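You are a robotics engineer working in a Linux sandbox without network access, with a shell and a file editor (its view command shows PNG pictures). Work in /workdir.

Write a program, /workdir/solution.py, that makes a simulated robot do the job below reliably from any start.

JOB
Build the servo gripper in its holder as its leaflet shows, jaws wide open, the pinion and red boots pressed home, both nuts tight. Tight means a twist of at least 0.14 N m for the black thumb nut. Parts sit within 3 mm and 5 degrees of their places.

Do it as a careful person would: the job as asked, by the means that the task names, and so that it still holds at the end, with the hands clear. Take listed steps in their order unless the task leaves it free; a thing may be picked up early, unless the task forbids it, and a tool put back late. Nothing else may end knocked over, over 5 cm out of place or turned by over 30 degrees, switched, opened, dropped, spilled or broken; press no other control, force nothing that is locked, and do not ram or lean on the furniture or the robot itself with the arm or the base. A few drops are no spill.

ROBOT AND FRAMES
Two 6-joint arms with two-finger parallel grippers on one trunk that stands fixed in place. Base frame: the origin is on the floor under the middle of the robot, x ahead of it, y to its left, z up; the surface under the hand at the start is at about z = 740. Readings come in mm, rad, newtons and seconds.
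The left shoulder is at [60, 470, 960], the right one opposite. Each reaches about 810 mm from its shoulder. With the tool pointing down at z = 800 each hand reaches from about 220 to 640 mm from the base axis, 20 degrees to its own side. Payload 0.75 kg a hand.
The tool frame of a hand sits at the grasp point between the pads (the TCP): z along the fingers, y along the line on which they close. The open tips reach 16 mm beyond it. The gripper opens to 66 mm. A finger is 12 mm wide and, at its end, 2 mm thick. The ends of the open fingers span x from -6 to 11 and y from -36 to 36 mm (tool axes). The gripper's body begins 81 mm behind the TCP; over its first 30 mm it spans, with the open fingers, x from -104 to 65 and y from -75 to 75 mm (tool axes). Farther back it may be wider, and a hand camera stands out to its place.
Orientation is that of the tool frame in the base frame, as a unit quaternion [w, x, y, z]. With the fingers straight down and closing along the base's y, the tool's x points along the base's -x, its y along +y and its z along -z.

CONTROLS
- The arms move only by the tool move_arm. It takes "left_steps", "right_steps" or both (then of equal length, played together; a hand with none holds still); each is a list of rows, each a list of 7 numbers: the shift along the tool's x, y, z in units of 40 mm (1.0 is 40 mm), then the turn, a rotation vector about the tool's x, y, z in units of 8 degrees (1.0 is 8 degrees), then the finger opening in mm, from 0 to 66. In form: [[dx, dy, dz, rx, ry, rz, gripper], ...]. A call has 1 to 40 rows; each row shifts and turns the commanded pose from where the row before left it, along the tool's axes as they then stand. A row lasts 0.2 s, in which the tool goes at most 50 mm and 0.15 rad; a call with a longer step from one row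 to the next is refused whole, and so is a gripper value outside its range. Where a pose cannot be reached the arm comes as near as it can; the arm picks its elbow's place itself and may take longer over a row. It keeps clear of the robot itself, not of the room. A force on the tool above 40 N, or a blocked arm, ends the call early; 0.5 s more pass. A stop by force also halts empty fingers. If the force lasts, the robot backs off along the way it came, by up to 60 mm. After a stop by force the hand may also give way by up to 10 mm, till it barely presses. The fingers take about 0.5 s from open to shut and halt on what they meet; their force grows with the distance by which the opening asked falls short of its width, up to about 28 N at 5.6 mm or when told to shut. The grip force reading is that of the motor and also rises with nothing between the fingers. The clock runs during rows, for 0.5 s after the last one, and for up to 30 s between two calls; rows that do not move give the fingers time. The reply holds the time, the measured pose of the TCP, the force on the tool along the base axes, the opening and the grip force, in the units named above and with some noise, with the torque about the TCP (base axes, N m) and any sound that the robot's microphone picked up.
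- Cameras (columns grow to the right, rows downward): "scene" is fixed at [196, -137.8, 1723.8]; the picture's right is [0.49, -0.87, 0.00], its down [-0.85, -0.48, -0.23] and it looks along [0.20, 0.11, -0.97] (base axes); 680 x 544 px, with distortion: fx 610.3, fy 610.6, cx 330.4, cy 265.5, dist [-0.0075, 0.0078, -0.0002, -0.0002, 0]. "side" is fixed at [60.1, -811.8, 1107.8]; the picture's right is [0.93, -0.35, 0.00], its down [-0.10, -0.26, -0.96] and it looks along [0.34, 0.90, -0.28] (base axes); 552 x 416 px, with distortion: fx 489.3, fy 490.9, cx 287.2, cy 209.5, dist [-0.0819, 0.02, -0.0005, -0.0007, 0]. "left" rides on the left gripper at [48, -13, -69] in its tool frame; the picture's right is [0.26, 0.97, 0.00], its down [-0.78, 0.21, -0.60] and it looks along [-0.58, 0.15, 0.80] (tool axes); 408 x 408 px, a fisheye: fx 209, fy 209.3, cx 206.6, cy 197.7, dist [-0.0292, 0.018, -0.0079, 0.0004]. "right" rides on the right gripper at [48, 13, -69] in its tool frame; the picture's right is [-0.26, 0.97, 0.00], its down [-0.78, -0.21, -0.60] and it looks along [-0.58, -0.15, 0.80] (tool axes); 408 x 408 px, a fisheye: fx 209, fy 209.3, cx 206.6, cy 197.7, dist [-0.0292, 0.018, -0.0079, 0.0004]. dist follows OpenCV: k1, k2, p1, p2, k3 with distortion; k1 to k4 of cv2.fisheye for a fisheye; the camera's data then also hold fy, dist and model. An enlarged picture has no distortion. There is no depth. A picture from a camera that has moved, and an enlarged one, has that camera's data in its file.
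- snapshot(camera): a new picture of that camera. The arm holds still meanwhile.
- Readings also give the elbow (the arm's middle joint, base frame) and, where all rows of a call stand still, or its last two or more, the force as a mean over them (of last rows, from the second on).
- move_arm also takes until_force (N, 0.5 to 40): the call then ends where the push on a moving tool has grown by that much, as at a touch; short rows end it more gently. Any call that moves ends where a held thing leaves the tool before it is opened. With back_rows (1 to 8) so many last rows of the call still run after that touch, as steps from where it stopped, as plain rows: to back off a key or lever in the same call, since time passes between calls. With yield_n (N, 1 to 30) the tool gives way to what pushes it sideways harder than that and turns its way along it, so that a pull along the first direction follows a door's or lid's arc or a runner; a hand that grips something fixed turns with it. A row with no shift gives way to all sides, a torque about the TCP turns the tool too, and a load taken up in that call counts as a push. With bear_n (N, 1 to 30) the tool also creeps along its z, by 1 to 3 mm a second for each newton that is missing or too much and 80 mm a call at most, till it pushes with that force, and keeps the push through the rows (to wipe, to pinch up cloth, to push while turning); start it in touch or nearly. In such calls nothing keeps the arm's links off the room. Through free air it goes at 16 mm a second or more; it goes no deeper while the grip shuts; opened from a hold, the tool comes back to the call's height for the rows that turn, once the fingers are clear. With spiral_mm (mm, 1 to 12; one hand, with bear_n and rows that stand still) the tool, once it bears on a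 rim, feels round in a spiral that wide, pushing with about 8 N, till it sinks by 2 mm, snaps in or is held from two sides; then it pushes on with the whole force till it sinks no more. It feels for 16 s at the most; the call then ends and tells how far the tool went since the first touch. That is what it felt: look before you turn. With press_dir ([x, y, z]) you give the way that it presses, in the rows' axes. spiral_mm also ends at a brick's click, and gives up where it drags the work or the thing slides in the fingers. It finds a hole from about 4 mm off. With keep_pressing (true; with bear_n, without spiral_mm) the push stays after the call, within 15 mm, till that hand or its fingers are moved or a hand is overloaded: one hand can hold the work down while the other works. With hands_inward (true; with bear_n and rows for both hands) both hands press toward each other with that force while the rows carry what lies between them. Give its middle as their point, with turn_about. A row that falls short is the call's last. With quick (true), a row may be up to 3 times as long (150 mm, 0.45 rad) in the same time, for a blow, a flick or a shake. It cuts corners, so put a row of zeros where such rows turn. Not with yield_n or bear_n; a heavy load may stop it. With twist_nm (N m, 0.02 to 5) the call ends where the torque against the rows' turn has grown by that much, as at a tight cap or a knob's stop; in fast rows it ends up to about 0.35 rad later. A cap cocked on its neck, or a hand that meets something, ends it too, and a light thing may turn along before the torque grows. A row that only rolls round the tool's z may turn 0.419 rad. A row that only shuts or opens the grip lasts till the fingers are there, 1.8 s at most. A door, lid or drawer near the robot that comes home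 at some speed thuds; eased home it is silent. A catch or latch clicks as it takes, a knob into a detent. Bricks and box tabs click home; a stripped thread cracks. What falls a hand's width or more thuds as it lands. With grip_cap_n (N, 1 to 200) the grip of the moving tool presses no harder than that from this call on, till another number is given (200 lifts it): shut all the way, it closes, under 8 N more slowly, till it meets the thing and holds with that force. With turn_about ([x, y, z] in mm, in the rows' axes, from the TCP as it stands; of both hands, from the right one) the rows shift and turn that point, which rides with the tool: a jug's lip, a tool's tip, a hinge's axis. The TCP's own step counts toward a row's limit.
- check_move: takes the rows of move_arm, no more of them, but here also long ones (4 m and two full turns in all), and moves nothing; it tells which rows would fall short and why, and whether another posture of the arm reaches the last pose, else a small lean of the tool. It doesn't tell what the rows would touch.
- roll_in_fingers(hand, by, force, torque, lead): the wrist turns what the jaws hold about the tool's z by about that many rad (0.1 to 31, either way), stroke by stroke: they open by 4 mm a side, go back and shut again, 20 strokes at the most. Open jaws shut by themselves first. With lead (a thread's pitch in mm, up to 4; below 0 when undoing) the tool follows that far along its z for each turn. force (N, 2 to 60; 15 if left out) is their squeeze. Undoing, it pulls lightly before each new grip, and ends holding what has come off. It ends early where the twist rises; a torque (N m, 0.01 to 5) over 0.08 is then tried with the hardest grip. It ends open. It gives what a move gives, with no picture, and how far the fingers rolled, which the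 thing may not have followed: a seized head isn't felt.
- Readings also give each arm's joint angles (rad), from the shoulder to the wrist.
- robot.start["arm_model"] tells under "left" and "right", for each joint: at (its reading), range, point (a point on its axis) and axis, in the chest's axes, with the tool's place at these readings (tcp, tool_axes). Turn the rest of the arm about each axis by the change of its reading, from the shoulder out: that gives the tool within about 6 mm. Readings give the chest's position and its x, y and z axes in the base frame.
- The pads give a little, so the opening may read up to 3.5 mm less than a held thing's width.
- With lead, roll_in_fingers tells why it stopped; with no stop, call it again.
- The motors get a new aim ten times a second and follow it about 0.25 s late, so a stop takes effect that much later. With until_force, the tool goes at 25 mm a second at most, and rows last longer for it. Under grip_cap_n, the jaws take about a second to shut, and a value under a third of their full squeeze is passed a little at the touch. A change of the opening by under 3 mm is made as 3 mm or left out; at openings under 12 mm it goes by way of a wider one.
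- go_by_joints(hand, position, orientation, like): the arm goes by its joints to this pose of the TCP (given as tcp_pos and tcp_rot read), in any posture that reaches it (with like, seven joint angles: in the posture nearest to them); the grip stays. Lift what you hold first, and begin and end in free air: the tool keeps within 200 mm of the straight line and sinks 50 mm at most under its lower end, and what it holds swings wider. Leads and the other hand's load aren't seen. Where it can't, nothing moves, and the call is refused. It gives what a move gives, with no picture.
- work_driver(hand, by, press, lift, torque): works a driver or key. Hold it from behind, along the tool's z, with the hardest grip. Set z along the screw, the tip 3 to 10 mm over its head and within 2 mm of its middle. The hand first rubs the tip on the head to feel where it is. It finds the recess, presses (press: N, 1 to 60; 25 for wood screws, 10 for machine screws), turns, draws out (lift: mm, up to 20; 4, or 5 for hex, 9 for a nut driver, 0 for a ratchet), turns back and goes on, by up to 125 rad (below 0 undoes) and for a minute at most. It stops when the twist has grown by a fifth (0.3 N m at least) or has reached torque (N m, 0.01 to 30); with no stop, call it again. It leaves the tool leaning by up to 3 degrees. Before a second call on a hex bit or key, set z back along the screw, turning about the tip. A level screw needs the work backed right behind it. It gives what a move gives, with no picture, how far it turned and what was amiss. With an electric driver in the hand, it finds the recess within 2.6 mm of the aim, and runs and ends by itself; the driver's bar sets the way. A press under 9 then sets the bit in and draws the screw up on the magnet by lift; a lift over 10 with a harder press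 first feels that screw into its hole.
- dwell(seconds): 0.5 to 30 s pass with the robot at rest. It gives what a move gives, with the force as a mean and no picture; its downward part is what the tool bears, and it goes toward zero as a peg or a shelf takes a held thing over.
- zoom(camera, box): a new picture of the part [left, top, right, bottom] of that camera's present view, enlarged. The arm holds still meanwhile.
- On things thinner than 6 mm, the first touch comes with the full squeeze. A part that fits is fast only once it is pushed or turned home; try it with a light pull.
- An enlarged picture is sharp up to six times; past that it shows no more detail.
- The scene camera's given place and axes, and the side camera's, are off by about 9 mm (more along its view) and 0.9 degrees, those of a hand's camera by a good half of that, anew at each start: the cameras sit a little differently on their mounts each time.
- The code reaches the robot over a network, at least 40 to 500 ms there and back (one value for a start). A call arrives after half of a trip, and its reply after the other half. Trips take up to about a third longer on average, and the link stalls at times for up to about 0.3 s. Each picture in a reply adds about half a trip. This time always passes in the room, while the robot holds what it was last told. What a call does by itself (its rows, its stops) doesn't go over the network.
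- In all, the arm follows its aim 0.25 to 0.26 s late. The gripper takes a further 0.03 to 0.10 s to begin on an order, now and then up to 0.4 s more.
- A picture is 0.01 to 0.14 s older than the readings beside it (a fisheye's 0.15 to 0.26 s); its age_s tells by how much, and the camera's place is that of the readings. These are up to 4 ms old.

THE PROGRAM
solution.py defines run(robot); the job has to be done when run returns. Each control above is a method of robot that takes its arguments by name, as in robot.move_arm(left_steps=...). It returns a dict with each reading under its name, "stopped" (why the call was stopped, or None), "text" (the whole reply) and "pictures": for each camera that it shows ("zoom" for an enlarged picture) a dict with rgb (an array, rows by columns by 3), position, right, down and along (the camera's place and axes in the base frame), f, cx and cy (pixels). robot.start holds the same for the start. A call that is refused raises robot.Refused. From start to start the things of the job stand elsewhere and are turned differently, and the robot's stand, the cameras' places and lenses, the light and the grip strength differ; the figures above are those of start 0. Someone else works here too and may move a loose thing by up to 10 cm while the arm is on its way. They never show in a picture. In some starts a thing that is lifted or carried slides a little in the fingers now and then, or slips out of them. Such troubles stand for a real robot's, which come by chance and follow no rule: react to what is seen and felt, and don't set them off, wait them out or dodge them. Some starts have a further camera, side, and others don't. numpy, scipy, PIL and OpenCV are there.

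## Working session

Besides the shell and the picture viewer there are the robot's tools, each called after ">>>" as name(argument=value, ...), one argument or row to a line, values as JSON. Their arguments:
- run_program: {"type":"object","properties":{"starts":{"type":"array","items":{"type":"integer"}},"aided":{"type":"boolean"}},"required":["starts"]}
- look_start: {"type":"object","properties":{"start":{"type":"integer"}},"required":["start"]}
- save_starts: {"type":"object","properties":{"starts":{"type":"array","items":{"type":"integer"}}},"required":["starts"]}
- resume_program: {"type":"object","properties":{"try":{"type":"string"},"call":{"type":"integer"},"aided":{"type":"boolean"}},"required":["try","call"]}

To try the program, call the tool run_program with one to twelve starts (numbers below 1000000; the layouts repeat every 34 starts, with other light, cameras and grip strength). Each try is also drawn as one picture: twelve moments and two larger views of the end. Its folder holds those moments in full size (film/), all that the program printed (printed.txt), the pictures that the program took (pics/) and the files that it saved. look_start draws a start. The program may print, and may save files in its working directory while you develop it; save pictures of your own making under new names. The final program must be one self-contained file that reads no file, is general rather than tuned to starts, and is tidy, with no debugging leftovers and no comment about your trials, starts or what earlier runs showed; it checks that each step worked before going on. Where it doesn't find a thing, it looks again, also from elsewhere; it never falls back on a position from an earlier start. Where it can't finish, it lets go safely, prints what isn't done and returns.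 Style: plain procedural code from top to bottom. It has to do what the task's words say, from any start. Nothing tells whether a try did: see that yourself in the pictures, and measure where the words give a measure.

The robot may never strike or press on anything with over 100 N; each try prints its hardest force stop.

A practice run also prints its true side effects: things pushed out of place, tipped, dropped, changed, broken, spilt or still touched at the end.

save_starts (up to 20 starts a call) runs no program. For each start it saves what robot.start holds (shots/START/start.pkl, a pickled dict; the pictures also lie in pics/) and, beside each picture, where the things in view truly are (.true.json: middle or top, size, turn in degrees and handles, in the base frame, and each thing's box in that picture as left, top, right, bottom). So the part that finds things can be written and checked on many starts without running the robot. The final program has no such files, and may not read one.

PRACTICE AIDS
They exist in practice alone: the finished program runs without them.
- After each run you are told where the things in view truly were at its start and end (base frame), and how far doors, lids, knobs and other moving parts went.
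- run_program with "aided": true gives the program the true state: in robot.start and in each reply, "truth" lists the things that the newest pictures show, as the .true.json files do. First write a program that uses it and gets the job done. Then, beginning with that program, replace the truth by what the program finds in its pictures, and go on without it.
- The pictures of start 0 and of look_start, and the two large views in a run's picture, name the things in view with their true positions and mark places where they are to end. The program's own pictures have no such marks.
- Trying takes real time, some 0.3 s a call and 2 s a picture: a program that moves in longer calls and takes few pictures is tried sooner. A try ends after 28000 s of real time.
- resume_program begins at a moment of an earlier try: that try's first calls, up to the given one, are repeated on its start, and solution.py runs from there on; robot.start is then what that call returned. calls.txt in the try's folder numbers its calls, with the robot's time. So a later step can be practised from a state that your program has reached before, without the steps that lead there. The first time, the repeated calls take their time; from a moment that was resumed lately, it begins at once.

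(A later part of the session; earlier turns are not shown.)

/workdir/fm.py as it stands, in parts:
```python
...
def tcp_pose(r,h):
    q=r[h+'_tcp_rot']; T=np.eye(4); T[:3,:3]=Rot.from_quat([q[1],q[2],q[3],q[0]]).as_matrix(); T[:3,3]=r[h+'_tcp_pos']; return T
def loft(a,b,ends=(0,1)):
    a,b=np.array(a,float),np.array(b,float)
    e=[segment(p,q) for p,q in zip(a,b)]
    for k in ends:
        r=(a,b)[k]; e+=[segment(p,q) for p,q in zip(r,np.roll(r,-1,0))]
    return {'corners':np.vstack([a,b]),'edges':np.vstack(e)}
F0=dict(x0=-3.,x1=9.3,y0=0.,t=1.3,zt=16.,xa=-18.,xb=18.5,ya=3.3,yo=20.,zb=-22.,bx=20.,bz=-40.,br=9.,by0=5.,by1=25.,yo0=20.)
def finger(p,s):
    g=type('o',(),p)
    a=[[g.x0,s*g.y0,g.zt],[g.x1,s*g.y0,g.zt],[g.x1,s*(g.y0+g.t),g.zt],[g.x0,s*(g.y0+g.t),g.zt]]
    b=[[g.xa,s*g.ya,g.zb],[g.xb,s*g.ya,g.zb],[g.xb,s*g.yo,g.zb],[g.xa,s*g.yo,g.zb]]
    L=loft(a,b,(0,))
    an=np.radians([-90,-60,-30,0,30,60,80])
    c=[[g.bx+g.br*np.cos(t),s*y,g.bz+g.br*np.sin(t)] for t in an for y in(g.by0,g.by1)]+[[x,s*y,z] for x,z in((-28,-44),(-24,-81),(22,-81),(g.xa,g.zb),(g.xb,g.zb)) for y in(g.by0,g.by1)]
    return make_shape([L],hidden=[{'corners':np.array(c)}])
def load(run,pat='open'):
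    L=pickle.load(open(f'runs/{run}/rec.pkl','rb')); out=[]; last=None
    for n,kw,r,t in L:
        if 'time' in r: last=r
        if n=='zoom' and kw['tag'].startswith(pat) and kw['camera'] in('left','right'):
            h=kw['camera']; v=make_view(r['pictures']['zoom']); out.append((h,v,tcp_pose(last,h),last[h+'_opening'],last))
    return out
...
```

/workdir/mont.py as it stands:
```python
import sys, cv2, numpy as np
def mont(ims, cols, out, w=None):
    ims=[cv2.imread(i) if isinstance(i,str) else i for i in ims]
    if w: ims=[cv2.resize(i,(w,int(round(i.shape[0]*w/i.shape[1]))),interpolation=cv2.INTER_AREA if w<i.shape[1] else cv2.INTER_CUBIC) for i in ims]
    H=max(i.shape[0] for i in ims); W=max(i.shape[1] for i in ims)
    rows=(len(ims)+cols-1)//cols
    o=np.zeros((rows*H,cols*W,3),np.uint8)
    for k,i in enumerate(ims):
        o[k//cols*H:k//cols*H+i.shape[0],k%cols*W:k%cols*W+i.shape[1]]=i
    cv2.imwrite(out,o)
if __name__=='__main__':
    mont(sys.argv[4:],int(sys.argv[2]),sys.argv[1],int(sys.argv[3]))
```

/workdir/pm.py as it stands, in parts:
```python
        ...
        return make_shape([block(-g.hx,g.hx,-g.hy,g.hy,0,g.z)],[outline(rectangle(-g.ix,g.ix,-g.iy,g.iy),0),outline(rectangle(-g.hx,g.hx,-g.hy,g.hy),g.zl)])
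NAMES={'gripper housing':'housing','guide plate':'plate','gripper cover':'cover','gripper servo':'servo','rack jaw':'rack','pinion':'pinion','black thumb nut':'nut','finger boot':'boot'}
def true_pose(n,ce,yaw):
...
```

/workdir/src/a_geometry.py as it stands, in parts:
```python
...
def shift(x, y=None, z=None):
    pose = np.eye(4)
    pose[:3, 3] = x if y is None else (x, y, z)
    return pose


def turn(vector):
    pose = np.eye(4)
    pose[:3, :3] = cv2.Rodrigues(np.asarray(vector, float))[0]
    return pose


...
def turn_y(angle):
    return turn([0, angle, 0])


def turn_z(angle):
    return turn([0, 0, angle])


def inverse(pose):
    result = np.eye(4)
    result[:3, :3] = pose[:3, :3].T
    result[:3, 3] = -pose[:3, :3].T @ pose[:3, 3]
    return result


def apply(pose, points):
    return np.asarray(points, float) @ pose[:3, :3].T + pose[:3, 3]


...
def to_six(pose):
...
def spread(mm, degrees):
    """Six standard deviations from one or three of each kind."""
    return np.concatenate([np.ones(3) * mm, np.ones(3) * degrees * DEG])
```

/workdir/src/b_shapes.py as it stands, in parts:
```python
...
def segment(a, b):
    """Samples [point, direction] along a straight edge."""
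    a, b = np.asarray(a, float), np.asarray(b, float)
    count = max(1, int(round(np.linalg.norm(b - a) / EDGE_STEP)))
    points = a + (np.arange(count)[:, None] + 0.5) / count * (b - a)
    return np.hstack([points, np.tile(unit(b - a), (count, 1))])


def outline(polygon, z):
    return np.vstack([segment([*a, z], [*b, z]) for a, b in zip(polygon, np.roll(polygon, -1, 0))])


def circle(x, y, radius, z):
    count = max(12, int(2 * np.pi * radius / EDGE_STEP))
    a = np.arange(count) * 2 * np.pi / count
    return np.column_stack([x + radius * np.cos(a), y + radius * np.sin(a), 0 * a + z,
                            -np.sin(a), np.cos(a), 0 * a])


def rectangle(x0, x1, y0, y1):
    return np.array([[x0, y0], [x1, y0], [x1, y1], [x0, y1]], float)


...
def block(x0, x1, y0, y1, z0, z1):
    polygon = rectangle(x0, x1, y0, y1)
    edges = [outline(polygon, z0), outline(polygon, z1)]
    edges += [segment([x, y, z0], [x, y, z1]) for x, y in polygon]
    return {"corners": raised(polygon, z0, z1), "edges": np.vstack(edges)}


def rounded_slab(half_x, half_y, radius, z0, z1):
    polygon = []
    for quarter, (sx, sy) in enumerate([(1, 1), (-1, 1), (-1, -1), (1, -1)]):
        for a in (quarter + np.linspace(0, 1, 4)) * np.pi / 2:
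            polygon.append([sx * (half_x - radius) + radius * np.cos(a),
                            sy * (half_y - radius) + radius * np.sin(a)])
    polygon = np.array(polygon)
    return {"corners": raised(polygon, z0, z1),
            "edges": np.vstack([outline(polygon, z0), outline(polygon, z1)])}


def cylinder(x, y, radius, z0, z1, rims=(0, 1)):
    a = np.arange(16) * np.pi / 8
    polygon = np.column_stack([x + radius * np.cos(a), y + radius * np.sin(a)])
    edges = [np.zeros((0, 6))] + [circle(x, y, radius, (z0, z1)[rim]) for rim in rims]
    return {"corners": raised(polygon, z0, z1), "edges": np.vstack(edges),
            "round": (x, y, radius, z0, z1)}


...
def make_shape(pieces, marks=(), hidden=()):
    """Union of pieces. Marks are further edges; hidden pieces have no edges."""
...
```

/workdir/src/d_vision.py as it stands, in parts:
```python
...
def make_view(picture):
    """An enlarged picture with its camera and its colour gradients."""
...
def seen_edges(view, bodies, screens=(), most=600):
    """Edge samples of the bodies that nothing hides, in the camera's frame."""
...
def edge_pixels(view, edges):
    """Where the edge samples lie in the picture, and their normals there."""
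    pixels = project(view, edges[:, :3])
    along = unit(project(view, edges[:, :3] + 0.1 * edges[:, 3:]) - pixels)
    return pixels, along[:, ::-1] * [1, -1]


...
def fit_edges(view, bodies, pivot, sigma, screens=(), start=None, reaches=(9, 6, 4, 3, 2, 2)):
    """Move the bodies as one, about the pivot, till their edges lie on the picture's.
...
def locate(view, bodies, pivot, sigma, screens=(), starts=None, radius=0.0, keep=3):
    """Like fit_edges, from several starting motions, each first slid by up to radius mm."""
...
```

View /workdir/v/a.png

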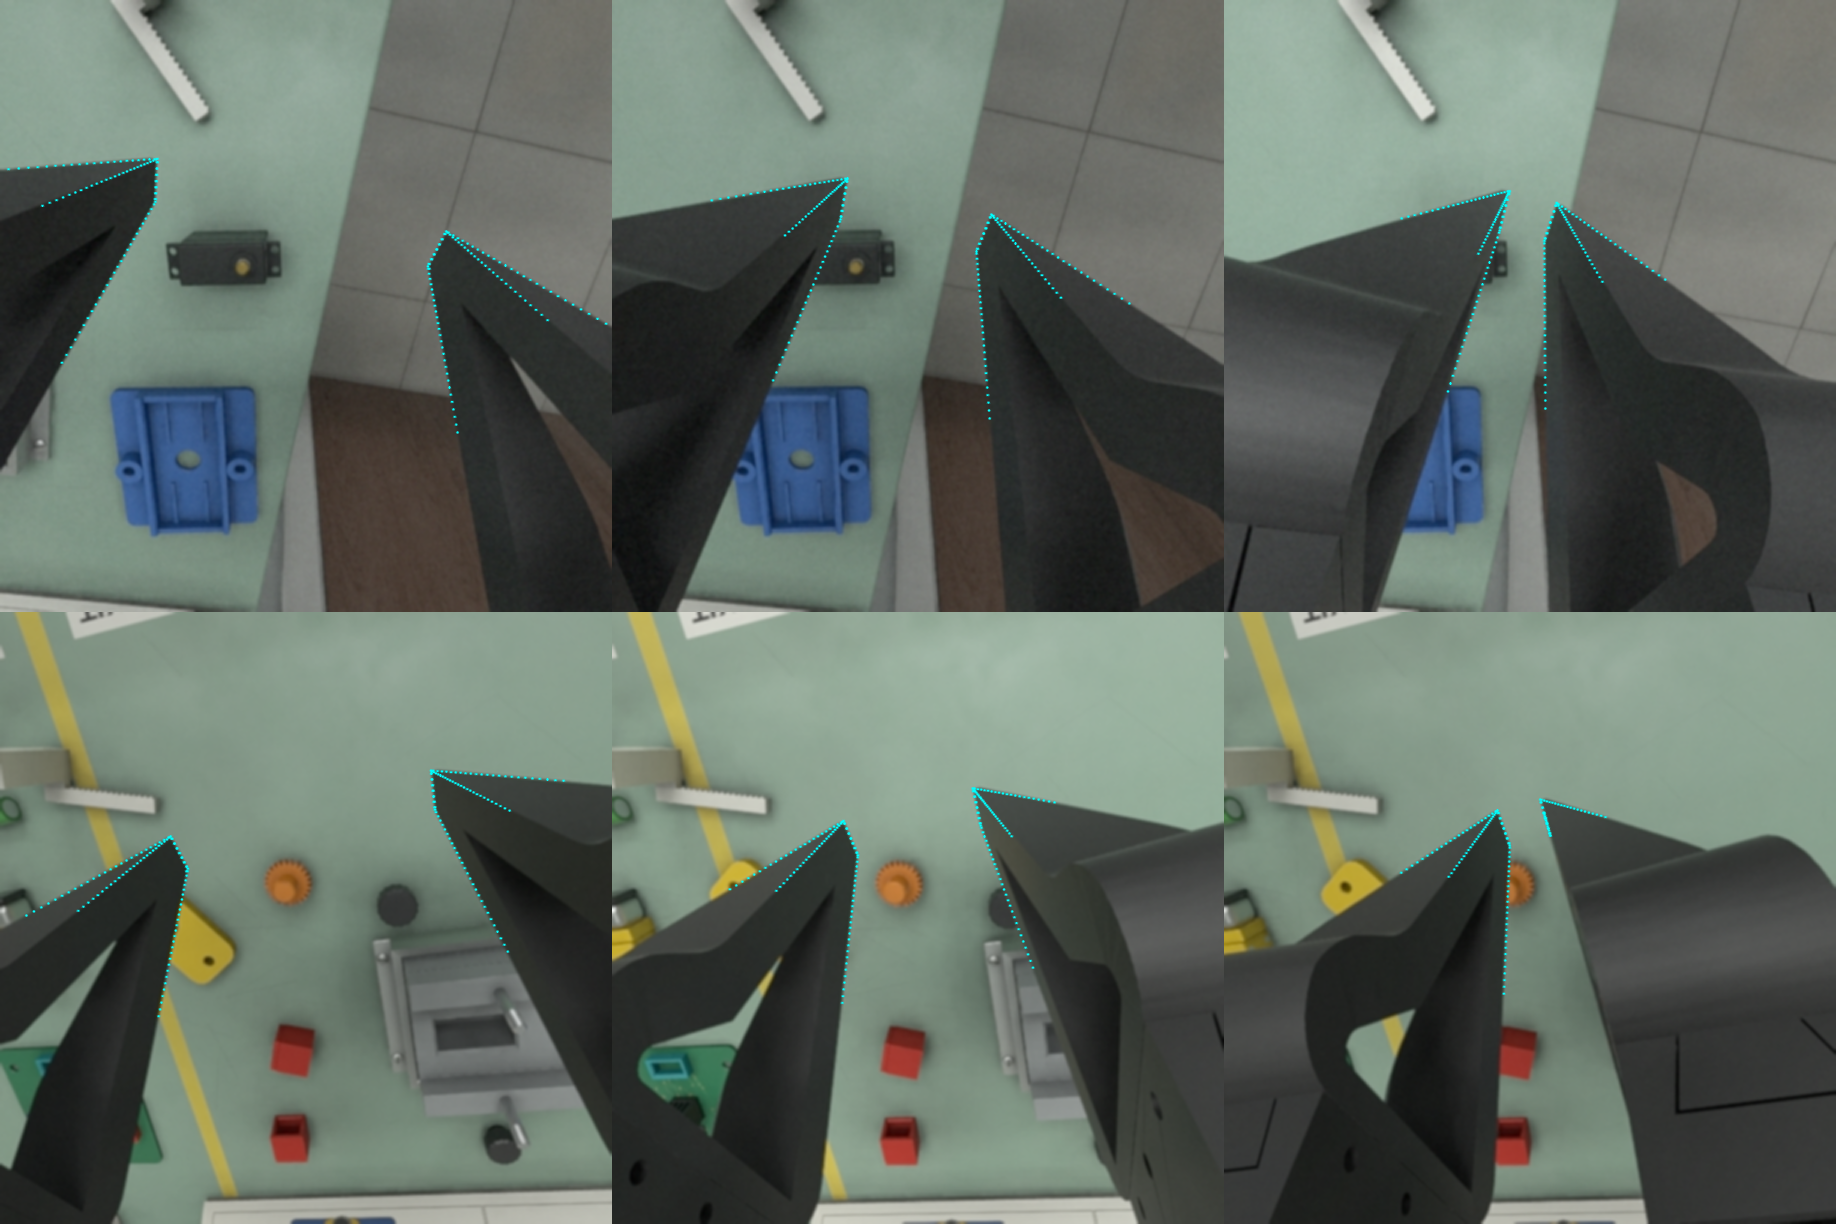

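```bash
cd /workdir && cat > t3.py <<'E'
from fm import *
p=dict(F0,x0=-.9,y0=0.,t=.1,xa=-14.4,xb=16.3,ya=3.7,yo=19.35)
Fs=[finger(p,-1),finger(p,1)]
def bodies(T,o): return [(Fs[0],T@shift(0,-o/2,0)),(Fs[1],T@shift(0,o/2,0))]
X=[]
for s in range(20):
    d=pickle.load(open(f'shots/{s}/start.pkl','rb'))
    for h in('left','right'):
        c=dict(d['pictures'][h]); 
        if s==0: print({k:v for k,v in c.items() if k!='rgb'})
        K=np.array([[c['f'],0,c['cx']],[0,c['fy'],c['cy']],[0,0,1]]); K2=np.array([[230.,0,204],[0,230,170],[0,0,1]])
        m=cv2.fisheye.initUndistortRectifyMap(K,np.array(c['dist'],float),np.eye(3),K2,(408,408),cv2.CV_32FC1)
        c['rgb']=cv2.remap(c['rgb'],*m,cv2.INTER_CUBIC); c.update(f=230.,cx=204,cy=170)
        v=make_view(c); C=inverse(v['pose'])@tcp_pose(d,h)
        f=locate(v,bodies(C,66),C,spread(8,.5),radius=15,starts=[shift(0,0,z) for z in(-16,-8,0,8,16,24)],keep=4)
        T=f['motion']@C; x=to_six(inverse(C)@T)
        print(s,h,round(f['found'],2),'given',inverse(C)[:3,3].round(1),'true',inverse(T)[:3,3].round(1),'camaxes',(T[:3,3]-C[:3,3]).round(1),(x[3:]/DEG).round(1), d['pictures'][h]['f'])
        if f['found']>.4: X.append(T[:3,3]-C[:3,3])
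X=np.array(X); print(X.mean(0),X.std(0),len(X))
E
export OMP_NUM_THREADS=1 OPENBLAS_NUM_THREADS=1; time python3 t3.py
```

```text
{'position': array([ 238.6,   29. , 1131.3]), 'right': array([-0.2505,  0.968 ,  0.0156]), 'down': array([0.7825, 0.1929, 0.592 ]), 'along': array([ 0.57  ,  0.1605, -0.8058]), 'f': 209.0, 'cx': 206.6, 'cy': 197.7, 'fy': 209.3, 'dist': array([-0.0292,  0.018 , -0.0079,  0.0004]), 'model': 'fisheye', 'age_s': 0.214}
0 left 0.63 given [ 47.1 -13.  -69.8] true [ 48.6  -9.3 -70.4] camaxes [-3.8  0.2  0.8] [-0.3 -0.   0.2] 209.0
{'position': array([ 308.7, -202.8, 1086.3]), 'right': array([ 0.2535,  0.9672, -0.0117]), 'down': array([ 0.7845, -0.1985,  0.5875]), 'along': array([ 0.566 , -0.1581, -0.8092]), 'f': 209.0, 'cx': 206.6, 'cy': 197.7, 'fy': 209.3, 'dist': array([-0.0292,  0.018 , -0.0079,  0.0004]), 'model': 'fisheye', 'age_s': 0.254}
0 right 0.68 given [ 48.5  12.8 -69.6] true [ 50.3  15.3 -79.2] camaxes [-2.1 -3.8  9.1] [ 0.3  0.  -0.2] 209.0
1 left 0.73 given [ 48.5 -12.1 -69.7] true [ 50.5 -13.3 -66.8] camaxes [ 0.6  3.4 -0.9] [ 0.2  0.  -0.2] 209.0
1 right 0.69 given [ 47.1  12.8 -69.4] true [ 57.1  11.2 -70.1] camaxes [3.8 6.4 6.1] [ 0.2  0.4 -0.2] 209.0
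2 left 0.66 given [ 48.1 -13.6 -69.7] true [ 50.  -11.7 -73.3] camaxes [-2.8 -1.1  3.7] [ 0.4 -0.  -0.1] 209.0
2 right 0.6 given [ 47.4  13.3 -69.6] true [ 48.   20.5 -71.2] camaxes [-7.   0.5  2.7] [0.1 0.3 0. ] 209.0
3 left 0.63 given [ 47.8 -11.9 -69.7] true [ 53.2 -18.8 -74.1] camaxes [5.6 3.1 7.6] [-0.5  0.   0.2] 209.0
3 right 0.61 given [ 47.8  11.9 -69.2] true [ 44.1   8.6 -62.5] camaxes [ 2.   0.4 -7.9] [-0.   0.   0.3] 209.0
4 left 0.65 given [ 47.5 -13.6 -69.9] true [ 58.9 -15.1 -74.7] camaxes [-1.5  5.8 10.6] [ 0.4  0.2 -0.4] 209.0
4 right 0.68 given [ 48.2  13.5 -69.5] true [ 41.7  13.7 -68.9] camaxes [-1.6 -4.6 -4.1] [ 0.  -0.  -0.4] 209.0
5 left 0.65 given [ 47.1 -12.3 -69.7] true [ 47.8  -8.4 -74.1] camaxes [-4.3 -3.   3.4] [0.1 0.  0.3] 209.0
5 right 0.6 given [ 47.6  11.9 -69.5] true [ 55.6  12.7 -74.4] camaxes [1.6 3.  8.6] [ 0.1  0.3 -0.5] 209.0
6 left 0.6 given [ 48.3 -12.7 -69.8] true [ 48.1  -8.8 -62.6] camaxes [-3.9  3.2 -6.6] [0.1 0.  0.1] 209.0
6 right 0.61 given [ 44.   11.8 -65.2] true [ 51.3  18.3 -81.6] camaxes [-4.6 -3.2 18.3] [-0.1  0.2  0.3] 209.0
7 left 0.58 given [ 48.2 -13.2 -69.5] true [ 53.3 -17.8 -66.8] camaxes [3.1 6.  1.5] [ 0.2  0.2 -0.2] 209.0
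7 right 0.67 given [ 47.4  13.1 -69.4] true [ 49.7  10.3 -71.6] camaxes [ 3.5 -0.5  2.6] [ 0.   0.3 -0.3] 209.0
8 left 0.65 given [ 48.2 -13.7 -69.7] true [ 46.8  -7.6 -71.2] camaxes [-5.3 -3.2 -0.6] [ 0.1 -0.  -0.5] 209.0
8 right 0.63 given [ 47.5  13.6 -69.5] true [ 50.   13.5 -73.8] camaxes [ 0.6 -0.8  4.9] [ 0.2  0.1 -0.2] 209.0
9 left 0.62 given [ 47.3 -13.3 -69.5] true [ 47.4 -18.  -73.3] camaxes [ 4.  -1.   3.9] [ 0.2 -0.2  0.3] 209.0
9 right 0.67 given [ 48.1  12.9 -69.4] true [ 47.3  11.7 -64.9] camaxes [ 0.8  1.7 -4.3] [0.1 0.2 0. ] 209.0
10 left 0.67 given [ 48.5 -13.4 -69.7] true [ 48.2 -14.9 -74.4] camaxes [ 1.7 -3.1  3.8] [-0.   0.3 -0.1] 209.0
10 right 0.55 given [ 47.   13.3 -69.4] true [ 57.2  13.  -72.1] camaxes [3.  6.2 8. ] [ 0.3  0.1 -0.5] 209.0
11 left 0.72 given [ 47.1 -13.6 -69.9] true [ 49.3 -14.7 -71.8] camaxes [0.9 0.4 3. ] [-0.3  0.3  0.1] 209.0
11 right 0.58 given [ 48.4  13.5 -69.6] true [ 50.4  16.2 -74.8] camaxes [-2.7 -1.5  5.8] [0.3 0.4 0.2] 209.0
12 left 0.69 given [ 47.3 -13.9 -69.8] true [ 53.7  -8.8 -76. ] camaxes [-6.6  0.3  7.9] [-0.1  0.   0.1] 209.0
12 right 0.7 given [ 47.8  13.3 -69.4] true [ 44.2  10.5 -70. ] camaxes [ 1.8 -4.3 -2.1] [ 0.1  0.5 -0.4] 209.0
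13 left 0.72 given [ 48.3 -12.1 -69.7] true [ 49.1 -14.9 -67.7] camaxes [ 3.   2.1 -0.7] [-0.4  0.3 -0. ] 209.0
13 right 0.69 given [ 47.3  12.2 -69.6] true [ 49.6  12.8 -68.2] camaxes [-0.2  2.6  0.3] [0.1 0.1 0.1] 209.0
14 left 0.58 given [ 43.9 -11.7 -65.4] true [ 56.4 -14.4 -78.9] camaxes [-0.4  2.2 18.4] [ 0.   0.1 -0.2] 209.0
14 right 0.62 given [ 48.6  12.6 -69.4] true [ 49.4  16.6 -76.4] camaxes [-3.8 -2.1  6.7] [ 0.2 -0.4 -0. ] 209.0
15 left 0.67 given [ 47.2 -11.9 -69.9] true [ 40.8 -11.1 -62.4] camaxes [ 0.4 -0.9 -9.9] [ 0.5  0.1 -0. ] 209.0
15 right 0.67 given [ 48.3  12.1 -69.5] true [ 43.8  13.8 -67.7] camaxes [-2.6 -1.7 -3.7] [-0.3 -0.4  0.3] 209.0
16 left 0.63 given [ 48.4 -12.8 -69.7] true [ 47.6  -9.  -71.6] camaxes [-3.7 -2.8  0.5] [ 0.6  0.1 -0.6] 209.0
16 right 0.66 given [ 47.3  12.5 -69.5] true [ 34.5   8.6 -59. ] camaxes [  0.8  -4.1 -16.3] [ 0.1 -0.4 -0.4] 209.0
17 left 0.72 given [ 48.3 -12.8 -69.7] true [ 41.9 -12.7 -60.4] camaxes [  1.5   0.1 -11.2] [ 0.2  0.3 -0.1] 209.0
17 right 0.58 given [ 47.3  12.5 -69.5] true [ 45.6   8.2 -64.5] camaxes [ 3.5  0.7 -5.6] [ 0.4  0.2 -0.4] 209.0
18 left 0.61 given [ 47.9 -13.3 -69.4] true [ 54.9  -7.9 -73.9] camaxes [-6.7  1.3  6.8] [ 0.1  0.2 -0.3] 209.0
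18 right 0.67 given [ 47.7  13.1 -69.4] true [ 44.5  13.8 -63.7] camaxes [-1.2  0.7 -6.4] [-0.3  0.2  0.1] 209.0
19 left 0.58 given [ 48.  -13.6 -70.1] true [ 50.9 -18.6 -72.9] camaxes [4.  0.6 4.7] [0.  0.6 0.2] 209.0
19 right 0.64 given [ 47.5  13.7 -69.9] true [ 48.1  13.1 -77.2] camaxes [ 1.  -4.3  6.1] [-0.3  0.1  0. ] 209.0
[-0.43585911  0.12645362  1.87934524] [3.31062898 3.00729034 7.13682674] 40
real	0m5.449s
user	0m5.196s
sys	0m0.121s
```

```bash
cd /workdir && cat >> src/b_shapes.py <<'E'
E
python3 - <<'E'
s=open('/workdir/src/b_shapes.py').read()
s=s.replace('''def rounded_slab(''','''def loft(near, far):
    """The solid between two polygons in space; the far one's sides are no edges."""
    edges = [segment(a, b) for a, b in [*zip(near, far), *zip(near, np.roll(near, -1, 0))]]
    return {"corners": np.vstack([near, far]).astype(float), "edges": np.vstack(edges)}


def rounded_slab(''')
open('/workdir/src/b_shapes.py','w').write(s)
E
cat > src/c_models.py <<'E'
# ---------------------------------------------------------------------------
# The kit and the gripper. A part's frame has z up as it is built in, from its underside.
# ---------------------------------------------------------------------------

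SIDES = (-1, 1)
STUD_Y = 33.0
TOOTH = 2 * np.pi / 24


def mirrored(side, near, far):
    return sorted([side * near, side * far])


def holder_shape():
    """The housing in its holder; the origin is on the table under the servo's shaft."""
    pieces = [block(-42, -11.5, -42, 42, 4, 33), block(31.5, 42, -42, 42, 4, 33)]
    marks = []
    for side in SIDES:
        pieces += [block(-42, 42, *mirrored(side, 11.5, 42), 4, 33),
                   block(-42, 42, *mirrored(side, 27, 42), 33, 45),
                   cylinder(0, side * STUD_Y, 3, 45, 73, rims=()),
                   block(-48, 48, *mirrored(side, 43.3, 48), 0, 18),
                   block(*mirrored(side, 43.3, 48), -48, 48, 0, 18),
                   block(*mirrored(side, 48, 57.5), -47.7, 47.7, 0, 3)]
        marks += [circle(side * 53.5, y, 3.7, 3.3) for y in (-35.8, 35.8)]
        marks += [circle(0, side * STUD_Y, 2.7, 72.7)]
    return make_shape(pieces, marks)


def servo_shape():
    pieces = [block(-20, 20, -10, 10, 0, 35), block(-27, 27, -9, 9, 25.1, 27.4),
              cylinder(-10, 0, 3, 36, 42, rims=(1,))]
    return make_shape(pieces, [circle(a * 24.4, b * 5, 1.8, 27.4) for a in SIDES for b in SIDES])


def plate_shape():
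    pieces, marks = [rounded_slab(50, 42, 5, 0, 4)], [circle(0, 0, 7.4, 4)]
    for side in SIDES:
        pieces += [block(-50, 50, *mirrored(side, 20.4, 24.6), 4, 12),
                   block(*mirrored(side, 46.5, 50), -20.4, 20.4, 4, 10),
                   cylinder(0, side * STUD_Y, 8, 4, 12)]
        pieces += [block(*mirrored(end, 15, 46.5), *mirrored(side, 8.8, 11.2), 4, 5.5) for end in SIDES]
        marks.append(circle(0, side * STUD_Y, 3.3, 12))
    return make_shape(pieces, marks)


def pinion_shape():
    marks = [circle(0, 0, 5.1, 25)]
    for tooth in range(24):
        flanks = [[10.8, -1.0, 12.3], [12.9, -0.35, 12.3], [12.9, 0.35, 12.3], [10.8, 1.0, 12.3]]
        a, b, c, d = apply(turn_z(tooth * TOOTH), flanks)
        marks += [segment(a, b), segment(c, d)]
    pieces = [cylinder(0, 0, 6, 12.3, 24.1), cylinder(0, 0, 12.6, 4.5, 12.2, rims=())]
    return make_shape(pieces, marks, hidden=[cylinder(0, 0, 6, 0, 4.5)])


def rack_shape():
    """The origin is under the post's middle; the bar runs along -x with its teeth toward -y."""
    pieces = [block(-6, 6, -8, 8, 0, 48.8), block(-56, 6, 12, 20, 0, 7.6), block(-6, 6, 8, 12, 2.5, 7.6)]
    return make_shape(pieces, [outline(rectangle(-4.8, 4.8, -6.8, 6.8), 50)])


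def cover_shape():
    holes = [circle(0, 0, 6.5, 8)] + [circle(0, side * STUD_Y, 3.3, 8) for side in SIDES]
    return make_shape([rounded_slab(18, 42, 8, 0, 8)], holes)


def nut_shape():
    return make_shape([cylinder(0, 0, 10.7, 6, 14.9), cylinder(0, 0, 6.75, 0, 6)], [circle(0, 0, 9.6, 16)])


def boot_shape():
    return make_shape([block(-9.4, 9.4, -11.4, 11.4, 0, 24)], [outline(rectangle(-7.7, 7.7, -9.6, 9.6), 0)])


def finger_shape(side):
    """One finger of the shut gripper, in the tool frame."""
    mirror = np.array([1, side, 1])
    tip = np.array([[-0.9, 0, 16], [9.3, 0, 16], [9.3, 0.1, 16], [-0.9, 0.1, 16]])
    middle = np.array([[-14.4, 3.7, -22], [16.3, 3.7, -22], [16.3, 19.4, -22], [-14.4, 19.4, -22]])
    root = [(16.3, -22), (25, -31), (28, -38), (27, -44), (21, -50), (21, -81), (-22, -81), (-22, -45), (-14.4, -22)]
    root = np.array([[x, y, z] for x, z in root for y in (4.5, 24)])
    return make_shape([loft(tip * mirror, middle * mirror)], hidden=[{"corners": root * mirror}])


SHAPES = {"holder": holder_shape(), "servo": servo_shape(), "plate": plate_shape(), "pinion": pinion_shape(),
          "rack": rack_shape(), "cover": cover_shape(), "nut": nut_shape(), "boot": boot_shape()}
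FINGERS = {side: finger_shape(side) for side in SIDES}


def finger_bodies(tool, opening):
    return [(FINGERS[side], tool @ shift(0, side * opening / 2, 0)) for side in SIDES]


E
cat > base.py <<'E'
import pickle,sys,glob,re
import numpy as np
for f in sorted(glob.glob('/workdir/src/*.py')): exec(compile(open(f).read(),f,'exec'))
from mont import mont
from scipy.spatial.transform import Rotation as Rot
np.set_printoptions(suppress=True,linewidth=200,precision=2)
NAMES={'gripper housing':'holder','guide plate':'plate','gripper cover':'cover','gripper servo':'servo','rack jaw':'rack','pinion':'pinion','black thumb nut':'nut','finger boot':'boot'}
def true_pose(n,ce,yaw):
    T=shift(ce[0],ce[1],740)@turn_z(yaw*DEG)
    if n=='rack': T=T@shift(25.5,-6.4,0)
    if n=='boot': T=T@shift(0,0,9.4)@turn_y(-np.pi/2)@shift(0,0,-12)
    return T
def tcp_pose(r,h):
    q=r[h+'_tcp_rot']; T=np.eye(4); T[:3,:3]=Rot.from_quat([q[1],q[2],q[3],q[0]]).as_matrix(); T[:3,3]=r[h+'_tcp_pos']; return T
def draw(view,bodies,screens=(),scale=1,col=(255,255,0),im=None):
    if im is None: im=cv2.resize((255*(view['rgb'][...,::-1]/255)**.75).astype(np.uint8),None,fx=scale,fy=scale,interpolation=cv2.INTER_CUBIC)
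    e=seen_edges(view,bodies,screens,most=3000) if bodies else []
    if len(e):
        px,n=edge_pixels(view,e)
        for u in px: cv2.circle(im,tuple(int(x) for x in np.round(((u+.5)*scale-.5)*16)),10,col,-1,cv2.LINE_AA,4)
    return im
def six(T):
    x=to_six(T); x[3:]/=DEG; return x.round(2)
E
cat > t4.py <<'E'
from base import *
out=[]
for run in('005_start0','005_start2','005_start8'):
    L=pickle.load(open(f'runs/{run}/rec.pkl','rb'))
    t=[t for t in L[3][2]['truth']+L[0][2]['truth'] if t['name']=='gripper housing'][0]; H=true_pose('holder',t['centre'],t['yaw']); print(t)
    for h in('left','right'):
        D=[]; prev=last=L[0][2]
        for n,kw,r,_ in L:
            if 'time' in r: prev=last; last=r
            if n=='zoom' and kw['camera']==h: D.append((make_view(r['pictures']['zoom']),last,prev))
        if not D: continue
        v,r,_=D[0]; C0=inverse(v['pose'])@tcp_pose(r,h)
        f=locate(v,finger_bodies(C0,r[h+'_opening']),C0,spread(8,.5),radius=15,starts=[shift(0,0,z) for z in(-16,-8,0,8,16,24)],keep=4)
        C=f['motion']@C0; print(run,h,f['found']); ims=[]
        for v,r,prev in D:
            read=v['pose']@C0
            T=C@inverse(read)@H; fb=finger_bodies(C,r[h+'_opening'])
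            st=[C@turn(np.array([a,b,c])*DEG)@inverse(C) for a in(-3,0,3) for b in(-5,0,5) for c in(-4,0,4)]
            f=locate(v,[(SHAPES['holder'],T)],C,spread(10,4),fb,starts=st,radius=25,keep=8)
            f=fit_edges(v,[(SHAPES['holder'],T)],C,spread(20,10),fb,start=f['motion'],reaches=(3,2,2))
            true=H@inverse(f['motion']@T)@C
            e=inverse(read)@true
            q=np.delete(r[h+'_joint angles'],2); dq=q-np.delete(prev[h+'_joint angles'],2)
            sg=f['sigma'].copy(); sg[3:]/=DEG
            print(round(f['found'],2),f['count'],'err tool',six(e),'base',(true[:3,3]-read[:3,3]).round(1),(read[:3,:3]@six(e)[3:]).round(1),'q',q.round(2),sg.round(1))
            out.append(dict(run=run,h=h,q=q,dq=dq,read=read,true=true,found=f['found'],info=f['information'],C=C))
            ims.append(draw(v,[(SHAPES['holder'],f['motion']@T)],fb))
        mont(ims,4,f'v/h_{run}_{h}.png')
pickle.dump(out,open('v/err.pkl','wb'))
E
export OMP_NUM_THREADS=1 OPENBLAS_NUM_THREADS=1; time python3 t4.py
```

```text
{'name': 'gripper housing', 'centre': [485.0, -55.0, 778.0], 'size': [84.0, 84.0, 69.0], 'yaw': -90.0, 'tilt': 0, 'foot_top_z': [744.0, 813.0]}
005_start0 left 0.68063132838341
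0.41 670 err tool [-1.21 -4.84  6.09 -2.17 -0.69  2.67] base [ 3.9  3.5 -5.9] [-0.2  0.8 -3.4] q [ 0.96  0.76  1.04 -0.33  0.9  -2.47] [3.5 4.1 2.1 1.5 1.6 1. ]
0.5 581 err tool [-3.35  2.39 -1.88  0.11  1.76  3.53] base [-4.1 -1.9  0.2] [ 1.4 -1.9 -3.1] q [ 1.03  0.93  0.73 -0.38  1.22 -2.15] [2.5 2.8 1.3 1.1 1.1 0.6]
0.44 482 err tool [-1.78  0.66 -0.05 -0.61  0.59  3.46] base [-1.6 -0.5 -0.9] [ 1.3 -0.6 -3.3] q [ 1.06  0.93  0.89 -0.54  1.05 -1.98] [1.7 1.9 1.  1.  1.  0.6]
0.49 432 err tool [ 0.37  1.68 -0.94  0.61 -0.55  3.95] base [1.7 0.7 0.7] [-0.7 -1.2 -3.8] q [ 0.71  0.87  1.02  0.43  1.01 -1.08] [1.2 2.9 1.2 1.8 0.8 0.7]
0.5 686 err tool [-1.04 -4.07 -1.49 -1.81 -0.25  3.64] base [-3.5 -2.   1.8] [ 1.  -2.8 -2.8] q [ 0.82  0.92  0.77  0.13  1.11 -0.37] [1.8 1.9 1.3 1.  0.9 0.4]
0.48 648 err tool [-0.79 -1.84 -0.22 -0.39 -0.27  3.26] base [-1.1 -1.6  0.5] [ 0.6 -1.4 -2.9] q [ 0.89  0.93  0.8   0.03  1.05 -0.07] [1.4 1.2 1.1 0.8 0.8 0.4]
0.46 682 err tool [-0.04 -2.24 -0.04 -0.36 -0.53  3.31] base [-1.5 -1.6  0.1] [ 0.8 -1.5 -2.9] q [ 0.93  0.76  1.15 -0.08  0.84  0.2 ] [1.4 1.4 1.5 0.9 0.9 0.5]
0.43 724 err tool [-0.4  -4.02 -1.76 -0.82  0.3   2.69] base [-2.1 -3.4  1.8] [ 1.6 -0.5 -2.2] q [ 0.99  0.86  0.91 -0.19  1.07  0.56] [1.9 1.8 1.5 0.9 1.  0.5]
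0.45 706 err tool [ 1.13 -1.98 -1.04  0.25 -0.67  3.32] base [-2.3 -1.   0.3] [ 1.  -1.3 -3. ] q [ 0.99  0.86  1.   -0.34  0.83  0.66] [1.  1.1 0.9 0.6 0.7 0.4]
0.4 623 err tool [ 1.97 -2.18 -0.84  0.73 -0.91  3.49] base [-3.  -0.3 -0.6] [ 0.7 -1.8 -3.1] q [ 1.01  0.6   1.6  -0.64  0.33  0.84] [1.5 1.5 1.6 0.8 0.8 0.5]
0.36 607 err tool [ 0.43 -9.04 -5.34 -2.81  1.16  1.35] base [-7.3 -6.3  4.3] [ 3.3 -0.5  0.4] q [ 1.05  0.65  1.39 -0.49  0.64  0.87] [2.4 2.2 1.9 1.  1.1 0.7]
0.39 461 err tool [ 3.08 -2.29  0.51  0.35 -0.46  3.36] base [-2.  -2.3 -2.4] [ 1.9 -0.5 -2.8] q [ 1.19  0.89  1.03 -0.76  1.06  1.51] [1.2 1.9 1.3 0.9 0.7 0.5]
005_start0 right 0.6698933495506468
0.55 709 err tool [ 0.27  5.94  4.59 -1.43  2.21 -5.34] base [-5.5  3.6 -3.6] [-2.5 -2.2  4.9] q [ 0.46  0.54  1.72  1.01  0.71 -1.72] [1.4 1.7 1.2 0.8 0.8 0.5]
0.58 618 err tool [-2.31  0.96  1.94  1.48  3.35 -3.74] base [-1.7  2.3 -1.5] [-2.6 -3.   3.4] q [ 0.7   0.93  0.77  0.17  1.37 -1.18] [1.2 1.4 1.1 0.9 0.7 0.4]
0.56 545 err tool [-2.17  0.17  1.68  1.09  2.97 -4.04] base [-0.5  2.4 -1.3] [-2.6 -2.1  3.9] q [ 0.71  0.92  0.87  0.16  1.28 -1.04] [0.8 1.1 0.8 1.  0.6 0.3]
0.43 578 err tool [-2.85  4.67  1.1   2.83  1.2  -5.04] base [-2.5  5.  -0.2] [-3.2 -3.   4. ] q [ 0.74  0.62  1.44  0.13  0.8  -0.37] [1.3 1.4 1.4 1.  0.9 0.5]
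0.53 680 err tool [-0.54  1.37 -0.67  3.07 -0.66 -3.49] base [-0.8  1.2  0.7] [-1.4 -3.   3.3] q [ 0.76  0.9   0.82  0.01  1.38 -0.18] [1.8 1.3 1.8 0.8 1.  0.4]
0.4 508 err tool [-2.1   4.46  0.16  2.21 -1.45 -4.74] base [-0.4  4.9  0.4] [-2.4 -2.9  3.9] q [ 0.84  0.65  1.34 -0.14  0.88  0.41] [1.4 1.3 1.2 0.8 0.9 0.5]
0.44 639 err tool [-2.01  4.12 -0.37  2.89 -1.65 -4.19] base [-0.   4.5  0.7] [-2.6 -3.   3.5] q [ 0.86  0.69  1.13 -0.1   1.14  0.45] [2.  1.8 1.5 0.8 1.  0.6]
0.44 612 err tool [-2.54  4.41  0.06  3.89 -0.95 -2.89] base [ 1.  5. -0.] [-3.4 -2.1  2.8] q [ 0.78  0.97  0.66 -0.01  1.5   0.47] [1.5 2.1 1.2 1.1 0.9 0.5]
0.52 515 err tool [-0.8   4.19 -0.53  2.25 -2.38 -3.07] base [1.3 4.  0.5] [-2.6 -2.   3. ] q [ 0.81  1.01  0.62 -0.02  1.5   0.94] [1.1 1.5 1.  0.9 0.8 0.4]
0.48 495 err tool [-1.46  4.8  -1.84  0.82 -2.8  -4.09] base [1.7 4.6 2. ] [-2.2 -2.4  3.8] q [ 0.93  0.74  1.13 -0.25  1.18  1.18] [1.4 1.6 1.3 0.8 0.8 0.5]
0.56 281 err tool [-0.37 -5.9   6.71 -1.17 -3.44 -5.27] base [-6.5  2.9 -5.4] [-2.7 -4.6  3.5] q [0.5  0.71 1.36 0.77 0.98 1.52] [2.2 1.5 1.1 0.9 1.2 0.6]
0.59 376 err tool [-3.25 -7.63  5.55 -5.48 -0.01 -4.61] base [-7.8  0.6 -6.1] [-1.7 -6.3  2.9] q [0.69 0.71 1.08 0.19 1.13 2.47] [2.9 2.6 1.7 1.1 1.2 0.6]
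{'name': 'gripper housing', 'centre': [485.0, -5.0, 778.0], 'size': [84.0, 84.0, 69.0], 'yaw': -90.0, 'tilt': 0, 'foot_top_z': [744.0, 813.0]}
005_start2 left 0.6796042678920553
0.52 540 err tool [ 1.24  1.51 -2.45 -2.   -0.32 -0.37] base [-0.2 -1.6  2.7] [-1.6  1.3 -0.1] q [ 0.85  0.94  0.73 -0.08  1.24 -2.81] [1.9 1.8 1.1 0.9 1.1 0.6]
0.51 600 err tool [ 0.96  4.3  -5.57 -2.21 -1.26 -1.18] base [4.  4.8 3.3] [-1.2 -0.9  2.4] q [ 0.54  0.69  1.49  0.97  0.76 -1.62] [1.4 2.1 1.2 1.2 0.9 0.4]
0.52 592 err tool [ 0.67  5.14 -5.63 -1.97 -0.71 -1.1 ] base [4.3 5.3 3.5] [-0.6 -0.7  2.2] q [ 0.6   0.68  1.52  1.05  0.63 -1.58] [1.  1.6 0.9 1.1 0.7 0.4]
0.49 445 err tool [-1.22 -3.11 -0.7  -1.66 -2.57 -0.36] base [-1.5  3.  -0.4] [-1.6  2.5 -1. ] q [ 1.16  0.75  1.27 -0.95  1.03 -1.43] [3.7 2.5 1.5 1.  1.5 0.8]
0.59 559 err tool [-1.18  4.32 -5.45 -0.62 -1.03 -0.58] base [4.5 1.6 5.2] [-1.  -0.2  0.8] q [ 0.62  0.7   1.3   0.57  0.93 -1.28] [2.  2.1 1.3 1.2 1.1 0.5]
0.56 611 err tool [-3.09  2.51 -4.22 -1.18 -0.39 -0.68] base [ 2.3 -1.2  5.2] [-0.5 -0.7  1.1] q [ 0.64  0.75  1.11  0.47  1.09 -1.27] [1.9 2.7 1.5 1.4 1.  0.4]
0.57 638 err tool [-2.56 -0.95 -3.09 -1.33 -0.81 -0.31] base [-0.8 -2.   3.5] [-0.7 -1.3  0.6] q [ 0.75  0.95  0.71  0.14  1.34 -0.78] [1.5 1.8 1.2 1.1 0.9 0.4]
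0.5 675 err tool [-1.03  1.66 -2.72 -0.12 -0.54 -1.08] base [0.7 1.6 2.9] [-0.7 -0.1  1. ] q [ 0.89  0.66  1.47 -0.19  0.46  0.29] [0.9 0.9 0.9 0.6 0.6 0.4]
0.5 768 err tool [-2.37 -5.12 -6.69 -1.94  1.23 -0.54] base [-2.9 -4.3  7.1] [2.  0.2 1.2] q [ 0.92  0.68  1.19 -0.15  0.94  0.42] [2.  2.  1.5 0.9 0.9 0.5]
0.42 541 err tool [ 1.46  1.94 -0.14  1.42  0.77 -0.25] base [-1.6  1.8 -0.5] [-1.5  0.6 -0.4] q [ 1.02  1.01  0.7  -0.44  1.26  1.24] [1.  1.1 0.9 0.7 0.7 0.4]
0.46 465 err tool [ 1.66  2.07  0.2   1.45  0.84 -0.29] base [-1.5  2.  -0.9] [-1.5  0.8 -0.4] q [ 1.05  0.85  0.98 -0.45  1.15  1.25] [1.3 1.5 1.2 0.8 0.8 0.5]
0.51 317 err tool [-0.53 -1.36 -3.96  0.66  1.73 -1.01] base [0.8 2.9 2.9] [-1.7 -0.3  1.2] q [0.65 0.73 1.25 0.59 0.77 2.07] [3.2 2.  1.4 1.  1.6 0.8]
005_start2 right 0.5897997436423534
0.55 618 err tool [-1.72 -1.6  -1.32 -0.82 -0.54  1.39] base [1.6 0.5 2.1] [ 0.4  1.6 -0.4] q [ 0.48  0.66  1.48  0.94  0.93 -1.76] [1.7 2.3 1.4 1.1 0.8 0.5]
0.52 629 err tool [-1.99  1.09 -1.24  0.28 -0.04  1.41] base [-1.3  0.7  2.1] [-0.1  0.5 -1.3] q [ 0.55  0.87  0.99  0.57  1.18 -1.5 ] [1.5 2.  1.2 1.1 0.8 0.5]
0.56 564 err tool [-1.8   0.47 -1.08  0.04 -0.15  1.32] base [-0.6  0.9  1.8] [ 0.   0.6 -1.2] q [ 0.59  0.87  0.98  0.54  1.15 -1.37] [1.2 2.1 1.  1.3 0.7 0.4]
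0.59 581 err tool [-7.06  2.28  0.61  0.8   2.34  1.74] base [-4.5  5.5  2.1] [-2.2 -0.9 -1.9] q [ 0.63  0.88  0.8   0.38  1.36 -1.36] [2.3 2.8 1.5 1.3 1.  0.5]
0.55 682 err tool [-0.12  0.84 -1.73  0.11 -0.33  1.42] base [-0.8  0.2  1.7] [ 0.3 -0.1 -1.4] q [ 0.81  0.97  0.57  0.04  1.49 -0.37] [2.5 1.9 1.6 0.8 1.1 0.5]
0.45 535 err tool [-4.2   5.85  1.02  3.82  1.09  4.8 ] base [-0.3  7.3  0.6] [-2.  -0.3 -5.9] q [ 0.89  0.64  1.42 -0.14  0.72  0.31] [2.2 1.7 1.7 1.  1.4 0.6]
0.49 578 err tool [-0.82  0.25 -0.8   0.31 -0.32  1.49] base [0.2 0.4 1.1] [ 0.5 -0.  -1.5] q [ 0.9   0.73  1.24 -0.23  0.73  0.47] [0.8 0.9 0.8 0.6 0.6 0.3]
0.45 736 err tool [-0.51 -0.82 -0.89 -0.24 -0.52  1.29] base [ 0.5 -0.7  1. ] [ 1.   0.1 -1. ] q [ 0.94  0.56  1.57 -0.32  0.51  0.52] [1.6 1.6 1.4 0.8 0.8 0.5]
0.47 573 err tool [-1.18 -0.36 -1.09  0.17 -0.17  1.68] base [ 0.5 -0.3  1.5] [ 0.7 -0.1 -1.5] q [ 0.98  0.76  1.2  -0.5   0.89  1.14] [0.8 1.  0.7 0.6 0.6 0.3]
0.49 452 err tool [-0.71 -0.13 -1.01  0.2  -0.31  1.75] base [ 0.2 -0.1  1.2] [ 0.6 -0.3 -1.7] q [ 1.05  0.77  1.14 -0.42  1.04  1.15] [1.5 1.8 1.2 0.9 0.8 0.6]
0.55 358 err tool [-0.7  -2.2  -0.53 -0.67 -0.23  1.22] base [-2.3 -0.5  0. ] [-0.2  0.3 -1.4] q [0.63 0.66 1.47 0.78 0.65 1.84] [2.2 1.6 1.  1.  1.1 0.5]
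0.54 336 err tool [ 0.87 -2.68  1.77 -0.89 -1.22  1.05] base [-2.   2.5 -0.8] [-1.2  0.3 -1.4] q [0.72 0.66 1.49 0.72 0.51 2.04] [1.6 1.6 0.9 1.1 0.9 0.7]
{'name': 'gripper housing', 'centre': [485.0, 45.0, 778.0], 'size': [84.0, 84.0, 69.0], 'yaw': -90.0, 'tilt': 0, 'foot_top_z': [744.0, 813.0]}
005_start8 left 0.6270016600726683
0.48 649 err tool [-7.33 -1.63  2.31 -2.43  2.21 -2.13] base [-1.7 -7.7  0.1] [ 2.2 -1.7  2.8] q [ 0.65  0.72  1.09  0.28  1.16 -1.03] [2.  2.6 1.5 1.2 0.9 0.4]
0.46 701 err tool [-5.21 -2.83 -1.07 -3.42 -0.45 -2.77] base [-2.7 -5.2  1.4] [-0.4 -3.3  3. ] q [ 0.79  0.92  0.76  0.04  1.42 -0.77] [1.5 1.4 1.2 0.8 0.8 0.4]
0.46 675 err tool [-6.96 -5.58 -0.41 -3.83  0.59 -1.84] base [-3.3 -8.   2.2] [ 1.6 -2.9  2.7] q [ 0.7   0.68  1.25  0.16  1.02 -0.63] [1.8 1.7 1.4 0.9 1.  0.5]
0.42 666 err tool [-5.93 -8.56 -1.75 -2.68 -0.76 -1.26] base [-4.  -8.9  4.1] [ 0.6 -2.   2.3] q [ 0.73  0.51  1.58  0.15  0.64 -0.3 ] [1.8 1.7 1.4 0.9 0.9 0.5]
0.35 604 err tool [-5.61 -9.95 -2.15 -1.07 -1.43 -0.88] base [-4.8 -9.5  4.7] [-0.7 -1.3  1.3] q [ 0.8   0.41  1.8   0.05  0.4  -0.07] [2.1 1.9 1.9 1.  1.1 0.6]
0.44 686 err tool [-4.12 -8.85 -2.62 -1.09 -2.39 -1.12] base [-4.7 -7.9  4.2] [-1.4 -2.   1.5] q [ 0.8   0.57  1.53  0.01  0.57 -0.02] [1.2 1.  1.1 0.6 0.7 0.4]
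0.36 635 err tool [-3.1  -5.37 -1.69 -1.43 -2.77 -2.32] base [-1.2 -5.9  2.2] [-1.  -2.8  2.5] q [ 0.82  0.72  1.09 -0.03  1.16  0.15] [2.2 1.9 1.5 0.9 1.  0.6]
0.31 614 err tool [ 0.18 -6.81 -2.79  0.77 -3.39 -1.84] base [-1.4 -6.7  2.7] [-1.5 -3.3  1.6] q [ 0.88  0.83  1.   -0.18  1.16  0.84] [1.1 1.3 1.1 0.8 0.9 0.5]
0.34 621 err tool [  2.47 -10.24  -9.65   2.94  -1.91  -1.61] base [ -7.  -10.8   6.2] [-3.2 -2.1 -0.5] q [ 1.09  0.74  1.29 -0.71  0.98  1.53] [1.4 1.8 1.7 0.9 0.9 0.6]
0.48 436 err tool [ 2.87  2.24 -0.43  3.7  -0.06 -2.77] base [-2.3 -2.8  0.7] [-0.  -3.4  3.1] q [0.74 0.98 0.69 0.07 1.42 2.29] [1.2 1.4 1.  0.9 0.7 0.5]
0.5 342 err tool [ 3.37  3.14  0.4   2.01 -0.03 -2.  ] base [-1.9 -4.1  0.7] [ 0.4 -1.2  2.5] q [0.73 0.72 1.18 0.21 0.97 2.54] [1.9 1.8 1.4 1.  1.  0.6]
0.52 436 err tool [ 3.51  7.85 -0.34  3.8   0.67 -1.85] base [-5.1 -6.8  1.3] [ 1.  -3.1  2.8] q [0.76 0.72 1.06 0.09 1.12 2.83] [3.  2.5 1.6 1.1 1.2 0.6]
005_start8 right 0.5612096608523456
0.48 600 err tool [-0.26 -1.63 -2.16 -0.2  -0.3  -1.09] base [ 1.7 -1.1  1.8] [ 0.3 -0.6  0.9] q [ 0.6   0.82  1.17  0.8   0.91 -1.46] [1.3 2.6 1.1 1.4 0.8 0.5]
0.48 640 err tool [-1.8  -2.19 -1.96 -0.83  0.33 -0.81] base [2.1 0.8 2.7] [-0.4  0.1  1.1] q [ 0.57  0.92  0.86  0.67  1.22 -1.46] [2.2 2.8 1.5 1.2 1.  0.5]
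0.53 600 err tool [-0.9  -0.79 -1.57 -0.47  0.11 -1.14] base [0.8 0.1 1.8] [-0.  -0.2  1.2] q [ 0.64  1.12  0.51  0.55  1.32 -1.29] [1.3 1.7 1.1 1.  0.8 0.4]
0.49 702 err tool [ 0.41 -2.5  -0.03 -0.29 -0.23 -1.07] base [ 1.6 -2.  -0.1] [ 0.1 -0.3  1.1] q [ 0.9   1.    0.76 -0.04  0.99  0.09] [0.7 0.6 0.8 0.6 0.6 0.3]
0.43 605 err tool [-0.66 -1.3  -0.54  0.43  0.51 -1.05] base [ 1.2 -0.6  0.8] [-0.9 -0.3  0.8] q [ 0.91  0.73  1.22 -0.05  0.76  0.1 ] [1.6 1.4 1.6 0.9 0.9 0.5]
0.48 695 err tool [ 0.33 -0.97  0.39  0.9  -0.25 -1.2 ] base [ 0.6 -0.8 -0.5] [-0.8 -1.1  0.6] q [ 0.91  0.74  1.19 -0.12  0.7   0.23] [1.3 1.2 1.1 0.7 0.8 0.4]
0.44 682 err tool [ 0.25 -1.84 -0.93  0.3   0.11 -1.08] base [ 0.7 -1.8  0.7] [-0.7 -0.5  0.8] q [ 0.96  0.63  1.43 -0.21  0.57  0.35] [1.8 1.7 1.9 0.9 0.9 0.5]
0.45 672 err tool [ 0.46 -2.16 -1.19  0.38  0.1  -1.17] base [ 0.6 -2.3  0.7] [-0.8 -0.6  0.7] q [ 0.96  0.62  1.52 -0.34  0.44  0.5 ] [1.4 1.4 1.8 0.9 0.8 0.5]
0.36 572 err tool [-0.47 -1.54  0.75  0.64  0.18 -1.13] base [ 1.3 -1.2 -0.4] [-1.1 -0.2  0.6] q [ 1.01  0.82  1.09 -0.43  0.84  0.88] [1.2 1.4 1.  0.8 0.8 0.5]
0.39 608 err tool [ 0.82 -3.17  2.09  0.33 -0.51 -1.12] base [ 1.7 -2.8 -2.1] [-0.8 -0.8  0.6] q [ 1.13  0.68  1.42 -0.85  0.71  1.4 ] [1.7 2.1 1.6 1.  0.9 0.5]
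0.55 334 err tool [-3.46 -3.46 -0.38 -2.38  0.34 -2.06] base [-3.3 -3.4 -1.4] [ 0.5 -3.1  0.6] q [0.72 0.92 0.86 0.46 1.07 2.06] [1.9 1.8 1.1 1.1 0.9 0.6]
0.53 387 err tool [ -0.45 -13.93  -2.45  -7.44  -1.81  -4.15] base [-14.    0.6   2. ] [-3.1 -8.1  0.4] q [0.73 0.94 0.74 0.32 1.12 2.37] [3.2 2.3 1.6 1.1 1.4 0.7]
real	0m32.327s
user	0m31.724s
sys	0m0.122s
```

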